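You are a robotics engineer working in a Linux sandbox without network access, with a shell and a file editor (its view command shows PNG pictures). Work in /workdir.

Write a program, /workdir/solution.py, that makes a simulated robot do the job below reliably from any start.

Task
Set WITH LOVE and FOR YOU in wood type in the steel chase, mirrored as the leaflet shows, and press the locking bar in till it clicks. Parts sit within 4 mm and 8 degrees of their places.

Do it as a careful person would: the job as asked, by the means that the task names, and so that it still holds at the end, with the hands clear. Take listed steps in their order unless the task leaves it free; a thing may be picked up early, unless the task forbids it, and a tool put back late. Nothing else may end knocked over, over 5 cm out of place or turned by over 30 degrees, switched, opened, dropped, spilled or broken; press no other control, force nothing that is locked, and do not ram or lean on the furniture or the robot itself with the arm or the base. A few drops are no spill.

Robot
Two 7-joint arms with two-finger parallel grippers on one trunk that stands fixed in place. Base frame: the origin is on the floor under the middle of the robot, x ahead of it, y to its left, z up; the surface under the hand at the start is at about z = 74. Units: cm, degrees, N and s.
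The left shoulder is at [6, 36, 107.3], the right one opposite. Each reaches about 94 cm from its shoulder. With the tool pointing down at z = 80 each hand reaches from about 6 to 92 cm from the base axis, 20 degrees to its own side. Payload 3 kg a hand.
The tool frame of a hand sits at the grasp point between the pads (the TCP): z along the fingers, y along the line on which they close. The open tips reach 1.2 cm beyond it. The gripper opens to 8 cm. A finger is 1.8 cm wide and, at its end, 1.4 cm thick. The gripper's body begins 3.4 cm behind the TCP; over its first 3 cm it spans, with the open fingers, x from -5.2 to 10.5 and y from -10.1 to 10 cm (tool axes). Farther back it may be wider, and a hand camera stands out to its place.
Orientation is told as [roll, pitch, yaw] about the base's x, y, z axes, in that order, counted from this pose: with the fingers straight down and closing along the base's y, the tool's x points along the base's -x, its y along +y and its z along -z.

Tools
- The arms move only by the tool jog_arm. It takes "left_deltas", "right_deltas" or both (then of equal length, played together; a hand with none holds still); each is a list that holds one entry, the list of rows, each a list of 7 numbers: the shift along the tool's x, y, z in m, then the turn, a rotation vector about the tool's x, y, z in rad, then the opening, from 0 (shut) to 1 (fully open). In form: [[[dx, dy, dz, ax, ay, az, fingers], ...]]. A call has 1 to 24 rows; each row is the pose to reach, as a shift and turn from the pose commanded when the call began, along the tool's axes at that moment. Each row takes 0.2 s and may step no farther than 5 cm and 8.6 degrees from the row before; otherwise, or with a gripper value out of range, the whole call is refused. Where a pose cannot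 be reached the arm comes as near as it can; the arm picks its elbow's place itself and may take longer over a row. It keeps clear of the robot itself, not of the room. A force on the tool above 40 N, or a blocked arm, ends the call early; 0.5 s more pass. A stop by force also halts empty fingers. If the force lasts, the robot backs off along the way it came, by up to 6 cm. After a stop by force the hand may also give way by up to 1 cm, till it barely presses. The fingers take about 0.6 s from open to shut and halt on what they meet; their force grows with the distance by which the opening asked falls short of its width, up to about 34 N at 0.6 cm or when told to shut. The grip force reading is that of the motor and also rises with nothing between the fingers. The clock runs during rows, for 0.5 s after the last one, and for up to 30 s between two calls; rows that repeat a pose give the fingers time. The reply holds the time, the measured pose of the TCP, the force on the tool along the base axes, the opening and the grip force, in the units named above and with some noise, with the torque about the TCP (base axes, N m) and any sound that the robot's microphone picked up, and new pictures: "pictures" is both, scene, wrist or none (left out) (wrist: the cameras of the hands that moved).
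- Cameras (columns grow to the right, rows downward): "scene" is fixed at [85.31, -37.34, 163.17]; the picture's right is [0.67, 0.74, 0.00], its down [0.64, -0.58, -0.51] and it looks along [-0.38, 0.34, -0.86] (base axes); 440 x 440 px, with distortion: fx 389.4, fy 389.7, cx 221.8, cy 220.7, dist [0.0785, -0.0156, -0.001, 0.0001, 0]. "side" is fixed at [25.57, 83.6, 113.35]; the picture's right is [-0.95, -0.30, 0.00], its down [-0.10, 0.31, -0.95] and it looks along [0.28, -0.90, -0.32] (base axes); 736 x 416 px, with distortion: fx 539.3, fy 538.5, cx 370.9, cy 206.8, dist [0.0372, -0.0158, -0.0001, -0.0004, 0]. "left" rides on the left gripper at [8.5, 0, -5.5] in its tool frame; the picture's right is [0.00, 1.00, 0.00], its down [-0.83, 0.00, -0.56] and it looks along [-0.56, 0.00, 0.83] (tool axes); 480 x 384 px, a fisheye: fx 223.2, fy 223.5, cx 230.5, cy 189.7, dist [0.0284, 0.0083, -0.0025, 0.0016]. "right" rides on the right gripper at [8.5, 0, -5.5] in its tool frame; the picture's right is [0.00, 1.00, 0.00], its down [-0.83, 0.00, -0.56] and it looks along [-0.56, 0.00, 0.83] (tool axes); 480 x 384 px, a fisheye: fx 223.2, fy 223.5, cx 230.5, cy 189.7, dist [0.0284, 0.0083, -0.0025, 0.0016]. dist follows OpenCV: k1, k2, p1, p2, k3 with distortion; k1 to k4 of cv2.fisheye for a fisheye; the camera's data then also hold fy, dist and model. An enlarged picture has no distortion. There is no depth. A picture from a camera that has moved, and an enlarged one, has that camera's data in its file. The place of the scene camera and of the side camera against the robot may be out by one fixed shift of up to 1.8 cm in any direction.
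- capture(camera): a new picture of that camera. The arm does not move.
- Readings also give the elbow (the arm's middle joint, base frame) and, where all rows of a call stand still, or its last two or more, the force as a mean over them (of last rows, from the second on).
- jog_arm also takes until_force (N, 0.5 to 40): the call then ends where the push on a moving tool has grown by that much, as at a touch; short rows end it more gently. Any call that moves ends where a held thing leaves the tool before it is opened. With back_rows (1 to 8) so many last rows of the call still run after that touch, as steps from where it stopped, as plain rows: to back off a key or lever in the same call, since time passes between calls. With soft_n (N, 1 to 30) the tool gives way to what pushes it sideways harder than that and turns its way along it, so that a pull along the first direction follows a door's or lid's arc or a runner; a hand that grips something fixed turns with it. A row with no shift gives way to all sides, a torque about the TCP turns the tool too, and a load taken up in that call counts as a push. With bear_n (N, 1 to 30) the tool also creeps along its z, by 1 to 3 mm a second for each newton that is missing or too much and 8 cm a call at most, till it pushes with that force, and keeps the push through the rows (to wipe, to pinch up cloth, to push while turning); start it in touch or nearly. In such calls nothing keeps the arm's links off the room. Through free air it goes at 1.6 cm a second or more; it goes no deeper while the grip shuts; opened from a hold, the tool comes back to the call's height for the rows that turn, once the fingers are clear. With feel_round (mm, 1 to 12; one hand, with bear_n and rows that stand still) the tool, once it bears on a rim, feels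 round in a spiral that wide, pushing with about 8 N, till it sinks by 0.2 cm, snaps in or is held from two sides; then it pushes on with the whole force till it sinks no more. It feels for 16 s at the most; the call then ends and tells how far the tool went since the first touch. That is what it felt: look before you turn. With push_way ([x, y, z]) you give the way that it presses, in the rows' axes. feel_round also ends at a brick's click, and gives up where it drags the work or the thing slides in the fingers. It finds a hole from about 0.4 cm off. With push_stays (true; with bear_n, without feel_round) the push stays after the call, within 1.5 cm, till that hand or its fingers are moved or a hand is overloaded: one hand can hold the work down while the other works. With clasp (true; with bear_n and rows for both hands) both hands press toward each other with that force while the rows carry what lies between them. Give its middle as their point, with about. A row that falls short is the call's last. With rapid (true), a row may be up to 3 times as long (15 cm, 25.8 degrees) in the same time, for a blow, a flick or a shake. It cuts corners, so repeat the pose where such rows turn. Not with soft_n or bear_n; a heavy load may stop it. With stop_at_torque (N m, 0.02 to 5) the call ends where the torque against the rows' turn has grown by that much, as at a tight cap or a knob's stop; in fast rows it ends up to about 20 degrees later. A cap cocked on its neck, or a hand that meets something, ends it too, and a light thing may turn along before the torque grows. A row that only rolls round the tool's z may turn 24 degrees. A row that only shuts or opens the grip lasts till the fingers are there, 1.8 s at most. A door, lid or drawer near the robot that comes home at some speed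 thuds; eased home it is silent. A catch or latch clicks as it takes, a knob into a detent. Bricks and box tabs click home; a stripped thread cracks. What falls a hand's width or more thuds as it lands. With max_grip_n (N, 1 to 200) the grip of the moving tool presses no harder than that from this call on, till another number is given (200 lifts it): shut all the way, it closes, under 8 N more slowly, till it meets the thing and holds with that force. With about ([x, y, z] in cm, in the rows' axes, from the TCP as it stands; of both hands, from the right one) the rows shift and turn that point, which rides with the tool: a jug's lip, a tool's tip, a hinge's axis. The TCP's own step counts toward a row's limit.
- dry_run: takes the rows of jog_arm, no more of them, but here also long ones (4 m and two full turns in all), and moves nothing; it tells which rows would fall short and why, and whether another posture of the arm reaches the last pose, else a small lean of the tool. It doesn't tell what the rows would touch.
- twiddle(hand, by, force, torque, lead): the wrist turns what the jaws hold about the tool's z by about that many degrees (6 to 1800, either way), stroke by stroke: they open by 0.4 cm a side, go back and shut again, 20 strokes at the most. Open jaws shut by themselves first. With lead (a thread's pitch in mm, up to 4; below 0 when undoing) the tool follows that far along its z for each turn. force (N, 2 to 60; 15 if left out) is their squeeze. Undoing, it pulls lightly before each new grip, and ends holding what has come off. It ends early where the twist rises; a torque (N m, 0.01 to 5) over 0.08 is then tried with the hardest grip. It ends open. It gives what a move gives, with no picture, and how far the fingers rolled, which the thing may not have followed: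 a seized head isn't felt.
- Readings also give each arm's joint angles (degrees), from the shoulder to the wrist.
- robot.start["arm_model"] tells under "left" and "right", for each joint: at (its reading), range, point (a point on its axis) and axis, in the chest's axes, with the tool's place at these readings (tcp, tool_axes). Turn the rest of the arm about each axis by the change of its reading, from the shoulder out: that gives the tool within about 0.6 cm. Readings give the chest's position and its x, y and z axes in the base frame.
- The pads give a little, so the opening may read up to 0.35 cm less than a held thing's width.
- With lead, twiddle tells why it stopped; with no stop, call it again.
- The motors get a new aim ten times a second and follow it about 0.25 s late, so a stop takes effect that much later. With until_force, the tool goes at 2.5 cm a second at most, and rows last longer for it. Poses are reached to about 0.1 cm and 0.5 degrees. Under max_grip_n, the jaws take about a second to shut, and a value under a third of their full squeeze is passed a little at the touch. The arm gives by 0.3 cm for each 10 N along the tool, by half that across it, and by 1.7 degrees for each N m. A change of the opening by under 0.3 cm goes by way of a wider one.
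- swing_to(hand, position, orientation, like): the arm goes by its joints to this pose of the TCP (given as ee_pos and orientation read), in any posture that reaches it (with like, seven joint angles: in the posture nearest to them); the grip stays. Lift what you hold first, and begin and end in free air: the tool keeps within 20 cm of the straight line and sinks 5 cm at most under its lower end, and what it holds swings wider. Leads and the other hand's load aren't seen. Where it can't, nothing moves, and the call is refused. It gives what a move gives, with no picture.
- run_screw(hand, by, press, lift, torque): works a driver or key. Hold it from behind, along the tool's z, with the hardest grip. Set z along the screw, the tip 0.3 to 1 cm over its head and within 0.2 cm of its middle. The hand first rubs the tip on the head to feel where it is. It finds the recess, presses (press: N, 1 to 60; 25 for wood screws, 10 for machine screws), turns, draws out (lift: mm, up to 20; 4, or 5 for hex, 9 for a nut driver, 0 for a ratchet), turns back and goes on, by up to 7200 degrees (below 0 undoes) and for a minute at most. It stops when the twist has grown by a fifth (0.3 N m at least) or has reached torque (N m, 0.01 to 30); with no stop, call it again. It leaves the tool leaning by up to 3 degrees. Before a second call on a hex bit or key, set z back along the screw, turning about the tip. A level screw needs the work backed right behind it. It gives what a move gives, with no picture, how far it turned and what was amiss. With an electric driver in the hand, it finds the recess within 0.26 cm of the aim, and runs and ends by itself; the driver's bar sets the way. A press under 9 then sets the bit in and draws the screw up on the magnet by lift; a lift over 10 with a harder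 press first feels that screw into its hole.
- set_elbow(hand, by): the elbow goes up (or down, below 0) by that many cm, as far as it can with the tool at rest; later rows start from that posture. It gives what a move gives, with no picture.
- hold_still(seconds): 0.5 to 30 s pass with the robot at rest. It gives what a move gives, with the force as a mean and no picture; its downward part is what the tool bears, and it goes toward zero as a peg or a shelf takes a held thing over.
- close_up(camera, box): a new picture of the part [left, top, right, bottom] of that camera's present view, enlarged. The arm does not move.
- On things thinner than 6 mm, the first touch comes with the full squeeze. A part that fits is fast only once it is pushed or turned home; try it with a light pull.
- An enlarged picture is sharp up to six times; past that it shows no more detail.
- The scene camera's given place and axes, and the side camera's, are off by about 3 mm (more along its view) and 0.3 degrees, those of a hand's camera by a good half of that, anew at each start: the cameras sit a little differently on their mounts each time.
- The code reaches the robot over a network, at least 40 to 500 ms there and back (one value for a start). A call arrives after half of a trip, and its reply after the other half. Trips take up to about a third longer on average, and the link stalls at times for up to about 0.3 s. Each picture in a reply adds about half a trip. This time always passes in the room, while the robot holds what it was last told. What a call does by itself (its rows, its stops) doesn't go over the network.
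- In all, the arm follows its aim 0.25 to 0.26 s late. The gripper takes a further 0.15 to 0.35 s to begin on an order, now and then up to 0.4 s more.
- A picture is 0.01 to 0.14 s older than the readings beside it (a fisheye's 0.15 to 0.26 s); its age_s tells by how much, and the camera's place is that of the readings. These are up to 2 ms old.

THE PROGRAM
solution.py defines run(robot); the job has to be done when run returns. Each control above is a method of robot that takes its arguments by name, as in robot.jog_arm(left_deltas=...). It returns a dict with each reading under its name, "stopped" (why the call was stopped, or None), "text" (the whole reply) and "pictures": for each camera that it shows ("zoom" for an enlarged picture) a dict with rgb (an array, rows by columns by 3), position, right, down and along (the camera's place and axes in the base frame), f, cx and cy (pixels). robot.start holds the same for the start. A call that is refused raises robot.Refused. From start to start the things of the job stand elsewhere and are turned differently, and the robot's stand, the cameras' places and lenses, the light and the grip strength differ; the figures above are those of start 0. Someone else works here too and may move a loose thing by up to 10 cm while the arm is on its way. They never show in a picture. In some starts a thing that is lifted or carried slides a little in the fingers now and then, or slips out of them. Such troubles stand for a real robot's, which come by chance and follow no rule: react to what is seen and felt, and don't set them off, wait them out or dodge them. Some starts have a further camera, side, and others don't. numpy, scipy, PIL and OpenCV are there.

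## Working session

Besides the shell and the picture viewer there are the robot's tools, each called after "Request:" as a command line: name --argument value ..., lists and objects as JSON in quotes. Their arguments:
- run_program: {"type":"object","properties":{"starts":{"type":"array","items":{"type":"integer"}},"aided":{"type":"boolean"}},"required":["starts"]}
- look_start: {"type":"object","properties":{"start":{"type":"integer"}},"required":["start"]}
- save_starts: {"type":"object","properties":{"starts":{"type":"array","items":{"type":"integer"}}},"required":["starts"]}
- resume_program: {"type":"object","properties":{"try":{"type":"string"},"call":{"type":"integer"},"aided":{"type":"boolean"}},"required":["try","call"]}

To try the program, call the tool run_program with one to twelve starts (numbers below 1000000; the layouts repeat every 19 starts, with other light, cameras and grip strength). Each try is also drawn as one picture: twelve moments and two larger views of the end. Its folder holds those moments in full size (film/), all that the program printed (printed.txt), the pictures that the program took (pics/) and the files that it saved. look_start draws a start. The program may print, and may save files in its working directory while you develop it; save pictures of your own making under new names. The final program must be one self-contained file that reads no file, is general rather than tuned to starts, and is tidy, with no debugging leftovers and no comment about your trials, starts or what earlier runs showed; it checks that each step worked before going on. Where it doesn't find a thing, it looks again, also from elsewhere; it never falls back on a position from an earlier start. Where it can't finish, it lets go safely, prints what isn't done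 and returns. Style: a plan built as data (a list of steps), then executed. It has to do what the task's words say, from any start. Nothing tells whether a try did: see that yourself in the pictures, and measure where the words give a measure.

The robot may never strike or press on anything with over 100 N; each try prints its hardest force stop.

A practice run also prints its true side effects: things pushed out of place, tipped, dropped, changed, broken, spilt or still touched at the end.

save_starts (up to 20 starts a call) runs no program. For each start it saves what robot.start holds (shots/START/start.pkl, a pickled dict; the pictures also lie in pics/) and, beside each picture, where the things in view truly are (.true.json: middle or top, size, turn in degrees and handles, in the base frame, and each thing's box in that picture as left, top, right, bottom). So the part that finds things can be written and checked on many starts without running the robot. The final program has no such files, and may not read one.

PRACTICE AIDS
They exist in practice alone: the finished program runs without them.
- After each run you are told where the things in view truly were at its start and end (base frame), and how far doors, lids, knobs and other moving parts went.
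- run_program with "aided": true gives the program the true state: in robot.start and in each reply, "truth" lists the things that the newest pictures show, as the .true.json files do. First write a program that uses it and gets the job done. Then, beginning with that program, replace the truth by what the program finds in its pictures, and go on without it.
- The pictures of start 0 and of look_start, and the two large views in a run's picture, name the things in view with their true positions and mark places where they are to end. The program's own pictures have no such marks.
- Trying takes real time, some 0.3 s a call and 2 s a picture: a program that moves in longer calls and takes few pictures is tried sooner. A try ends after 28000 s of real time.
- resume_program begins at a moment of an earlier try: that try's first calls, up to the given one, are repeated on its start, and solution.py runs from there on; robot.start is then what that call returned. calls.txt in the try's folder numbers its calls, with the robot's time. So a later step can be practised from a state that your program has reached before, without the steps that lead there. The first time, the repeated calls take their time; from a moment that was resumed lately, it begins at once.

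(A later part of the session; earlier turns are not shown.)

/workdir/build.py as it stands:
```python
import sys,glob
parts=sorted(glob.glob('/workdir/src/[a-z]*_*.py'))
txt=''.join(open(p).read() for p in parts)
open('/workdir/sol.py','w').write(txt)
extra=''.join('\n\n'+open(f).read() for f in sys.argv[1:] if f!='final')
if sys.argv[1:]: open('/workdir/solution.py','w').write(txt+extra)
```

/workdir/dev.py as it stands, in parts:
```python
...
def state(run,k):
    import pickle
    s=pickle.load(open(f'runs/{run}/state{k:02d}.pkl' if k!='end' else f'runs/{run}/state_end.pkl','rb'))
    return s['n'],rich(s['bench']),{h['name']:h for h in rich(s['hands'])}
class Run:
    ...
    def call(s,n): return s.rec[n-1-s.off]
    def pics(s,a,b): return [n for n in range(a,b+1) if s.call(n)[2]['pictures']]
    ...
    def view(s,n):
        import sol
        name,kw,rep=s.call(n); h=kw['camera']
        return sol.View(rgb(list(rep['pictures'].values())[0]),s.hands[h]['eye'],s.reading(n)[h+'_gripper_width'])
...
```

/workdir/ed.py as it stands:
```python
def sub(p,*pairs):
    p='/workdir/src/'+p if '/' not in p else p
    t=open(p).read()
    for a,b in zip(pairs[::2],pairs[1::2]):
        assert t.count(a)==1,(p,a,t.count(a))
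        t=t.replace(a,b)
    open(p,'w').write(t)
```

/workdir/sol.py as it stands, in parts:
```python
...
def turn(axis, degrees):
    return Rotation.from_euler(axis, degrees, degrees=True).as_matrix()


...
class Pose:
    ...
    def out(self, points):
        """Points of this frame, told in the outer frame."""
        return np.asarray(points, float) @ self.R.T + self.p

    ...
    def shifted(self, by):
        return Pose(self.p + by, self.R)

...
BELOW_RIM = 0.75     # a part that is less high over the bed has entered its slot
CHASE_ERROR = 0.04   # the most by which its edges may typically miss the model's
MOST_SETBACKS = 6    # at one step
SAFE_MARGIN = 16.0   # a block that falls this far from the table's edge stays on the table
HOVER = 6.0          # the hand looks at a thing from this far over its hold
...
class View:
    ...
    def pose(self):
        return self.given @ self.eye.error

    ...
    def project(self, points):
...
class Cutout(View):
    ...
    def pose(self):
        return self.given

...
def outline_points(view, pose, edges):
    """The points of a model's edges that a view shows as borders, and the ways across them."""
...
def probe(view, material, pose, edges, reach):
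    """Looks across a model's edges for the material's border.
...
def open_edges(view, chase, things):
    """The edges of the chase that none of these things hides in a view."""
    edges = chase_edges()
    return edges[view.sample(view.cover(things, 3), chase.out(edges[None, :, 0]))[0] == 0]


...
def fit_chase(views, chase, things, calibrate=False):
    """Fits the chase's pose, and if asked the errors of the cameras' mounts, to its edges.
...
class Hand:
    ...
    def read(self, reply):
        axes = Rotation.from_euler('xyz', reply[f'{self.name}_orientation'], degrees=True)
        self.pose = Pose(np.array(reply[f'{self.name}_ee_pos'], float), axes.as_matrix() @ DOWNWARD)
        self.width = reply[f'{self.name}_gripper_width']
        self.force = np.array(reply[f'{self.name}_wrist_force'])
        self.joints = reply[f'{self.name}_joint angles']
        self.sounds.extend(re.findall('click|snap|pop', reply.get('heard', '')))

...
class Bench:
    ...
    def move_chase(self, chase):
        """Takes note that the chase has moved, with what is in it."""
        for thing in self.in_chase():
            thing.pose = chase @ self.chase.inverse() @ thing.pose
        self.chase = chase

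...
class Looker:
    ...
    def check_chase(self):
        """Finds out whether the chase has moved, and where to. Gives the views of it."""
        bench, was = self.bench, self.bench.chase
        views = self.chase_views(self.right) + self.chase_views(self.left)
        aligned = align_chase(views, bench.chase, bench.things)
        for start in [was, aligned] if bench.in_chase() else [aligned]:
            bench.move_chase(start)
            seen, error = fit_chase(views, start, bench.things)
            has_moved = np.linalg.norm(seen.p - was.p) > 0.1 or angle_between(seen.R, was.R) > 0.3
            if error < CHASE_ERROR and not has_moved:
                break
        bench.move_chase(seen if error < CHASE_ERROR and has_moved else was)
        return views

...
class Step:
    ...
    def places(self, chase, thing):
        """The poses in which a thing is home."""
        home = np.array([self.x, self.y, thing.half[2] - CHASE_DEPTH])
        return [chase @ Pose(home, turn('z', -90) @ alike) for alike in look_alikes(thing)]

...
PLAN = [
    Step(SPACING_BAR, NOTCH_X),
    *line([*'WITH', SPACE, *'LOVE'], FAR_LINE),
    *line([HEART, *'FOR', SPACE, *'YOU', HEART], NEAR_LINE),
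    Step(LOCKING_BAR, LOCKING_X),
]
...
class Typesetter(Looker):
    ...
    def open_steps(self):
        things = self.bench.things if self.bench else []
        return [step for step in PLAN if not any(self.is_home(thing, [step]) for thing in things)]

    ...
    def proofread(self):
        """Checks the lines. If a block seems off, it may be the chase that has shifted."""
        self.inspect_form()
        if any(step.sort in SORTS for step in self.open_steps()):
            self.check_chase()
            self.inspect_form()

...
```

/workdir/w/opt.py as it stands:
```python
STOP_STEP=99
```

```bash
cd /workdir; tail -26 runs/034_start403/log.txt | sed 's/np.float64//g' | cut -c1-330
```

```text
[1624 2010.0] ==== STEP 19 locking bar [3.4 0. ]
[1624 2010.0] > inspect
[1648 2020.5] inspect sp 0.00,0.00 0; W -0.07,0.03 0; I -0.03,-0.01 0; T -0.04,-0.01 0; H -0.11,0.01 -0; sp -0.07,-0.02 -0; L -0.07,-0.01 0; O 0.31,0.05 -0; V 0.03,0.08 0; E 0.42,-0.04 -1; he -0.01,-0.01 -0; F -0.01,-0.01 -0; O -0.02,-0.02 -0; R -0.05,-0.05 0; sp -0.09,0.06 -0; Y -0.08,-0.27 -0; O 0.06,-0.13 -0; U 0.09,-0.16 -0;
[1649 2020.5] > pick right locking bar@[42.48 -4.34 75.5 ] tilt0 yaw89.1 take [42.23 -4.34 77.65] yaw-180.9 lean0.0 roll-0.0 open3.2 leave [61.94 -4.45 77.96] yaw0.1 lean0.0 roll0.0
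[1651 2028.4]  > confirm right locking bar@[42.48 -4.34 75.5 ] tilt0 yaw89.1
[1654 2028.4]  = True locking bar@[42.54 -4.48 75.51] tilt0 yaw89.1 in chase [-15.75  -0.01  -0.6 ] mf 0.05
[1659 2035.2]    jog {'until_force': 3.0} [42.18 -4.46 77.58] [ -0.2  -0.1 178.9] F [-0.1  0.   0.1] w 3.23 
[1671 2050.3] in hand: moved [-0.16  0.05  0.14] [-0.14  0.34 -0.46] w 1.5 mf 0.05 0.050000000000000044
[1675 2056.3]   jog {'until_force': 3.0} [63.56 -4.4  79.15] [-0.3 -0.4 -0.4] F [-0.1  0.8 -1.1] w 1.5 
[1676 2060.5]   jog {'until_force': 4} [61.64 -4.42 79.21] [ 0.1 -0.3 -0.5] F [ 2.1 -0.4 -0.3] w 1.5 
[1680 2067.1] SOUND ['heard: snap']
[1680 2067.1]   jog {'until_force': 3.0} [61.71 -4.54 77.94] [-0.1 -0.3 -0.6] F [ 3.2 -0.5 -1.8] w 1.5 stopped in row 14 (right hand): the force on the tool changed by as much as was asked; the
[1681 2068.0] wiggle from -0.13 at [-0.04 -0.06 -0.13]
[1681 2068.0] wiggle -> None [-0.04 -0.06 -0.13]
[1682 2069.4]   jog {'bear_n': 3} [61.7  -4.55 77.94] [-0.1 -0.4 -0.6] F [2.4 1.2 2.6] w 1.5 
[1686 2074.9] > inspect
[1710 2083.2] inspect sp 0.00,0.00 0; W -0.22,-0.10 0; I -0.25,-0.08 -0; T -0.25,-0.06 -0; H -0.25,-0.06 -0; sp -0.27,0.00 0; L -0.25,-0.06 -0; O -0.22,-0.02 -0; V -0.24,-0.04 -0; E -0.24,-0.07 1; he -0.25,-0.05 -0; F -0.25,-0.04 -0; O -0.25,-0.04 -0; R -0.23,-0.04 0; sp -0.23,0.01 0; Y -0.20,-0.06 -0; O -0.22,-0.06 -0; U -0.23,
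[1710 2083.2] > check_chase
[1744 2119.0]  chase fit 10 [58.07 -4.5  76.11] 0.18 0.033
[1744 2119.0]  chase fit 10 [58.07 -4.48 76.11] 0.17 0.038
[1744 2119.0] chase [58.07 -4.48 76.11] 0.1686805666900372
[1744 2119.0] > inspect
[1773 2140.8] inspect sp 0.00,0.00 0; W 0.36,0.30 -0; I 0.41,0.29 -0; T 0.39,0.20 -1; H 0.46,0.31 -0; sp 0.44,-0.02 -0; L 0.44,0.29 -0; O 0.45,0.26 -0; V 0.47,0.29 -1; E 0.40,0.18 -0; he 0.38,0.30 -0; F 0.39,0.25 -0; O 0.41,0.29 -0; R 0.44,0.29 -0; sp 0.47,-0.06 0; Y 0.48,0.29 -0; O 0.47,0.29 0; U 0.45,0.28 0; he 0.48,0.24 0; lo
[1773 2140.8] > clear_hands
[1773 2140.8] > clear_hands
[1775 2151.1] cpu 57.635405067
```

View /workdir/w/a.png

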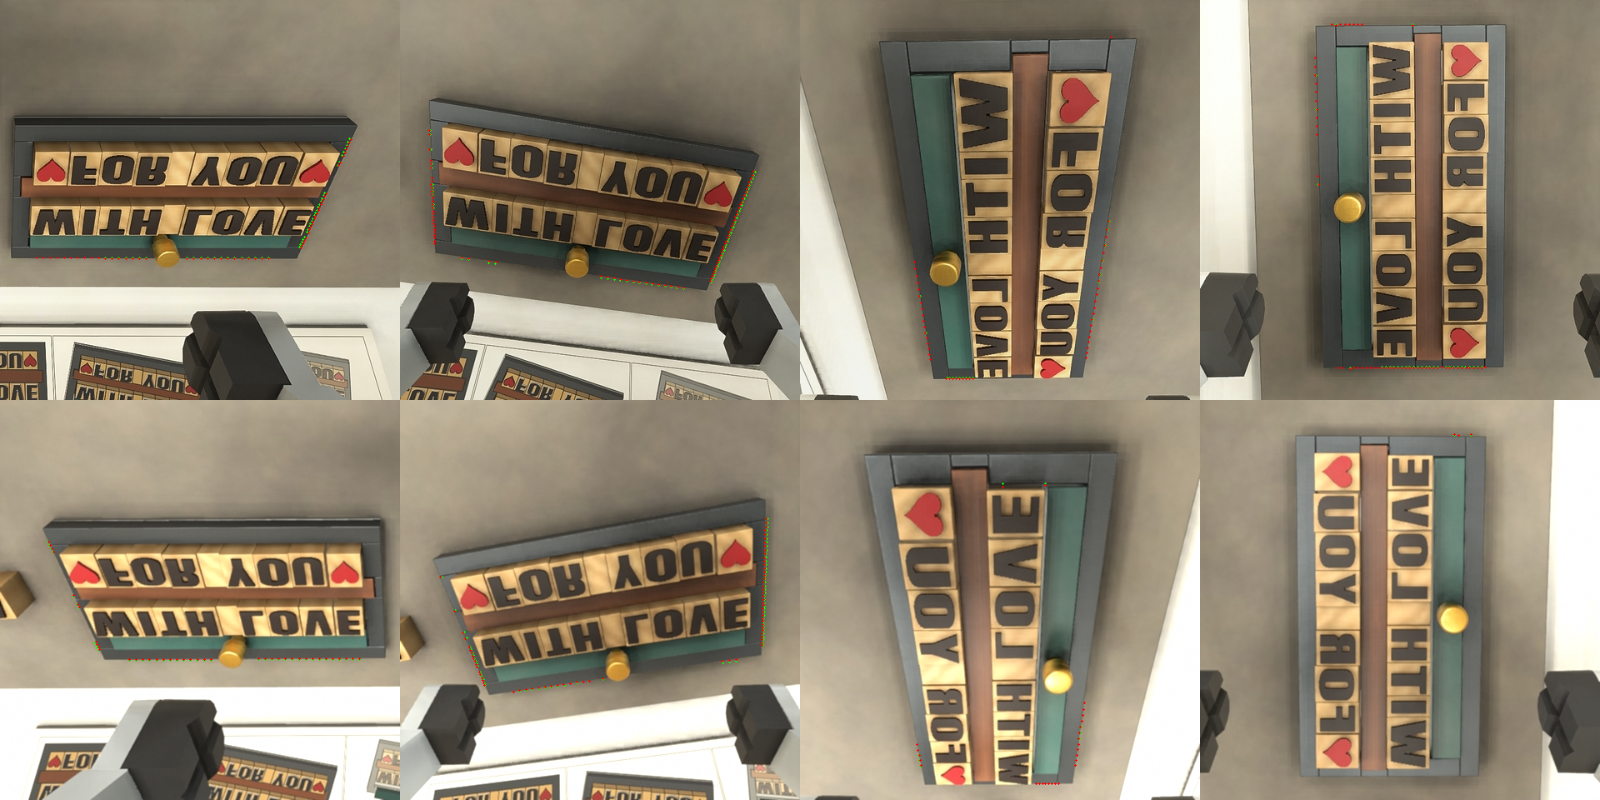

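```bash
cd /workdir; grep -c "chase is not where" runs/*/printed.txt | grep -v ":0"; cat > t86.py <<'EOF'
from dev import *
from sol import *
import re
np.set_printoptions(precision=2,suppress=True,linewidth=200)
rng=np.random.default_rng(0)
def share(V,c,things):
    met=tot=0
    for v in V:
        e=open_edges(v,c,things); g=probe(v,'dark',c,e,0.5)[2]; met+=np.sum(np.abs(g)<0.15); tot+=len(outline_points(v,c,e)[0])
    return met/max(tot,1)
for run in sys.argv[1:]:
    R=Run(run); log=open(f'runs/{run}/log.txt').read().split('\n'); k=0; lo=None
    for l in log:
        m=re.match(r'\[\s*(\d+)',l)
        if '==== STEP' in l: k=int(l.split('STEP')[1].split()[0])
        if '> check_chase' in l: lo=int(m[1])
        if 'chase fit' in l and lo:
            hi=int(m[1]); last=hi>len(R.rec)-40
            b=state(run,'end' if last else k)[1]
            V=[R.view(n) for n in R.pics(lo+1,hi) if R.call(n)[0]=='close_up']; lo=None
            c,e=fit_chase(V,b.chase,b.things); out=[]
            for i in range(8):
                d=turn('z',45*i)[:,0]*rng.uniform(0.9,3); bb=state(run,'end' if last else k)[1]; bb.chase=c; bb.move_chase(c.shifted(d))
                c2,e2=fit_chase(V,bb.chase,bb.things)
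                if np.linalg.norm(c2.p-c.p)>0.2: out.append(f'{e2:.3f}/{share(V,c2,bb.things):.2f}')
            print(run[-3:],k,hi,f'right {e:.3f}/{share(V,c,b.things):.2f}','off .2/.4x', ' '.join(f'{share(V,c.shifted((d,0,0)),b.things):.2f}' for d in (.2,-.2,.4,-.4)),'wrong',*out,flush=True)
EOF
export OMP_NUM_THREADS=1; python3 t86.py 034_start377 034_start370 > w/o1.txt & python3 t86.py 034_start403 034_start376 > w/o2.txt; wait; cat w/o1.txt w/o2.txt
```

```text
runs/015_start4/printed.txt:1
runs/018_start102/printed.txt:1
runs/018_start104/printed.txt:1
377 15 686 right 0.028/0.58 off .2/.4x 0.33 0.34 0.26 0.24 wrong 0.041/0.24 0.023/0.23 0.026/0.43 0.044/0.47 0.048/0.21 0.067/0.18 0.024/0.38 0.033/0.24
377 19 932 right 0.021/0.55 off .2/.4x 0.34 0.28 0.25 0.21 wrong 0.026/0.28 0.072/0.07 0.024/0.41 0.034/0.45 0.030/0.28 0.037/0.33 0.027/0.44 0.055/0.17
377 19 1106 right 0.049/0.47 off .2/.4x 0.33 0.36 0.30 0.26 wrong 0.047/0.34 0.059/0.16 0.053/0.28 0.041/0.18 0.053/0.36 0.036/0.19 0.032/0.27 0.056/0.15
370 1 289 right 0.016/0.75 off .2/.4x 0.46 0.45 0.37 0.37 wrong 0.019/0.31 0.017/0.29 0.015/0.42 0.017/0.36 0.018/0.50 0.016/0.34 0.015/0.42 0.017/0.28
370 11 752 right 0.020/0.68 off .2/.4x 0.33 0.36 0.25 0.24 wrong 0.019/0.41 0.020/0.27 0.022/0.49 0.044/0.32 0.027/0.21 0.074/0.09 0.020/0.47 0.017/0.26
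370 11 897 right 0.017/0.68 off .2/.4x 0.33 0.35 0.25 0.24 wrong 0.017/0.26 0.018/0.25 0.022/0.51 0.025/0.31 0.019/0.46 0.072/0.12 0.020/0.52 0.012/0.27
370 19 1449 right 0.016/0.51 off .2/.4x 0.37 0.38 0.27 0.26 wrong 0.027/0.41 0.064/0.11 0.020/0.28 0.037/0.15 0.029/0.30 0.073/0.14 0.023/0.27 0.081/0.18
403 15 1010 right 0.020/0.64 off .2/.4x 0.37 0.36 0.27 0.25 wrong 0.033/0.26 0.030/0.21 0.020/0.46 0.026/0.50 0.036/0.27 0.076/0.10 0.017/0.44 0.029/0.23
403 15 1220 right 0.019/0.61 off .2/.4x 0.36 0.34 0.26 0.24 wrong 0.032/0.26 0.059/0.13 0.017/0.46 0.036/0.27 0.023/0.37 0.017/0.40 0.031/0.21
403 15 1340 right 0.022/0.62 off .2/.4x 0.33 0.34 0.24 0.23 wrong 0.039/0.27 0.027/0.23 0.022/0.48 0.024/0.32 0.023/0.49 0.021/0.35 0.020/0.41 0.027/0.24
403 16 1487 right 0.017/0.61 off .2/.4x 0.34 0.35 0.26 0.25 wrong 0.028/0.27 0.030/0.20 0.020/0.43 0.067/0.14 0.025/0.26 0.023/0.38 0.016/0.38 0.026/0.21
403 19 1744 right 0.045/0.53 off .2/.4x 0.37 0.42 0.26 0.26 wrong 0.052/0.37 0.066/0.15 0.039/0.28 0.043/0.16 0.035/0.34 0.034/0.15 0.064/0.35 0.070/0.15
376 0 167 right 0.026/0.69 off .2/.4x 0.41 0.46 0.34 0.33 wrong 0.032/0.27 0.018/0.26 0.022/0.40 0.022/0.31 0.028/0.48 0.028/0.31 0.023/0.48 0.025/0.27
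376 19 1016 right 0.020/0.44 off .2/.4x 0.30 0.28 0.47 0.23 wrong 0.024/0.41 0.044/0.21 0.025/0.25 0.031/0.31 0.032/0.32 0.029/0.34 0.023/0.29 0.033/0.29
376 19 1186 right 0.018/0.53 off .2/.4x 0.47 0.38 0.29 0.29 wrong 0.029/0.35 0.069/0.11 0.022/0.27 0.067/0.26 0.030/0.27 0.028/0.17 0.023/0.28 0.070/0.14
```

```bash
cd /workdir; cat > w/e.py <<'EOF'
from ed import sub
sub('b_const.py', '''CHASE_ERROR = 0.04   # the most by which its edges may typically miss the model's
''', '''CHASE_ERROR = 0.04   # the most by which its edges may typically miss the model's
FORM_ERROR = 0.06    # the same when parts may hide some of them
''')
sub('k_work.py', '''            if error < CHASE_ERROR and not has_moved:''', '''            if error < FORM_ERROR and not has_moved:''',
'''seen if error < CHASE_ERROR and has_moved else was''', '''seen if error < FORM_ERROR and has_moved else was''')
EOF
PYTHONPATH=. python3 w/e.py; export OMP_NUM_THREADS=1; python3 build.py; python3 build.py dbg.py w/opt.py; python3 mock.py 012_start6 2>&1 | tail -3
cat > t87.py <<'EOF'
from dev import *
from sol import *
np.set_printoptions(precision=2,suppress=True,linewidth=200)
R=Run('034_start377'); T=Typesetter(type('R',(),dict(start=R.st,Refused=KeyError))); T.bench=b=R.bench; T.begun=list(PLAN); T.sounds.append('snap')
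V=[R.view(n) for n in R.pics(1070,1106) if R.call(n)[0]=='close_up']; Z=[R.view(n) for n in R.pics(1107,1131)]
T.chase_views=lambda h: V[:5] if h.name=='right' else V[5:]
T.stand_by_chase=lambda *a:True
T.close_views=lambda h,t:[min(Z,key=lambda v:np.linalg.norm(v.project(t.pose.p)-v.size/2))]
print('before',b.chase.p,[s.sort for s in T.open_steps()]); T.proofread(); print('after',b.chase.p,[s.sort for s in T.open_steps()])
EOF
python3 t87.py; python3 build.py final; cp solution.py w/bak/final_035.py; cp -r src w/bak/src_035; awk 'length>100' solution.py; grep -n "open(\|pickle\|LOG\|truth\|TEST" solution.py; python3 -c "import solution; print(len(solution.PLAN))"; diff w/bak/final_032.py solution.py
```

```text
012_start6 [] sim 814 cpu 3 over type, detours [0, 6]
before [48.55  0.76 76.11] ['W', 'I', 'T', 'H', 'space', 'L', 'O', 'V', 'E', 'heart', 'F', 'O', 'R', 'space', 'Y', 'O', 'U', 'heart']
after [48.19  0.55 76.11] ['E']
20
131a132
> FORM_ERROR = 0.06    # the same when parts may hide some of them
1720c1721
<             if error < CHASE_ERROR and not has_moved:
---
>             if error < FORM_ERROR and not has_moved:
1722c1723
<         bench.move_chase(seen if error < CHASE_ERROR and has_moved else was)
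---
>         bench.move_chase(seen if error < FORM_ERROR and has_moved else was)
2160a2162,2168
>     def proofread(self):
>         """Checks the lines. If a block seems off, it may be the chase that has shifted."""
>         self.inspect_form()
>         if any(step.sort in SORTS for step in self.open_steps()):
>             self.check_chase()
>             self.inspect_form()
> 
2181c2189
<         self.inspect_form()
---
>         self.proofread()
```

```bash
cd /workdir; cat >> t87.py <<'EOF'
for st in PLAN[1:-1]:
    t=min((t for t in b.things if t.sort==st.sort),key=lambda t:np.linalg.norm(t.pose.p-st.places(b.chase,t)[0].p),default=None)
    print(st.sort, t and (t.pose.p-st.places(b.chase,t)[0].p, t.pose.p))
EOF
OMP_NUM_THREADS=1 python3 t87.py
```

```text
before [48.55  0.76 76.11] ['W', 'I', 'T', 'H', 'space', 'L', 'O', 'V', 'E', 'heart', 'F', 'O', 'R', 'space', 'Y', 'O', 'U', 'heart']
after [48.19  0.55 76.11] ['E']
W (array([-0.26, -0.08, -0.  ]), array([49.21, -7.19, 76.27]))
I (array([-0.28, -0.12,  0.  ]), array([49.21, -4.96, 76.27]))
T (array([-0.29, -0.19,  0.  ]), array([49.21, -3.35, 76.27]))
H (array([-0.29, -0.18,  0.  ]), array([49.23, -1.21, 76.27]))
space (array([-0.34, -0.25, -0.  ]), array([49.19,  0.55, 76.21]))
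L (array([-0.32, -0.25,  0.  ]), array([49.23,  2.22, 76.27]))
O (array([-0.35, -0.26, -0.  ]), array([49.21,  4.29, 76.27]))
V (array([-0.35, -0.25,  0.  ]), array([49.23,  6.52, 76.27]))
E None
heart (array([-0.03, -0.08, -0.  ]), array([45.01, -7.71, 76.27]))
F (array([-0.01, -0.04, -0.  ]), array([45.05, -5.64, 76.27]))
O (array([-0.07, -0.09,  0.  ]), array([45.01, -3.62, 76.27]))
R (array([-0.01, -0.13, -0.  ]), array([45.08, -1.48, 76.27]))
space (array([ 0.02, -0.2 ,  0.  ]), array([45.13,  0.23, 76.21]))
Y (array([-0.04, -0.17,  0.  ]), array([45.09,  2.03, 76.27]))
O (array([-0.05, -0.21,  0.  ]), array([45.08,  4.17, 76.27]))
U (array([-0.13, -0.24,  0.  ]), array([45.02,  6.37, 76.27]))
heart (array([-0.06, -0.13, -0.  ]), array([45.11,  8.65, 76.27]))
```

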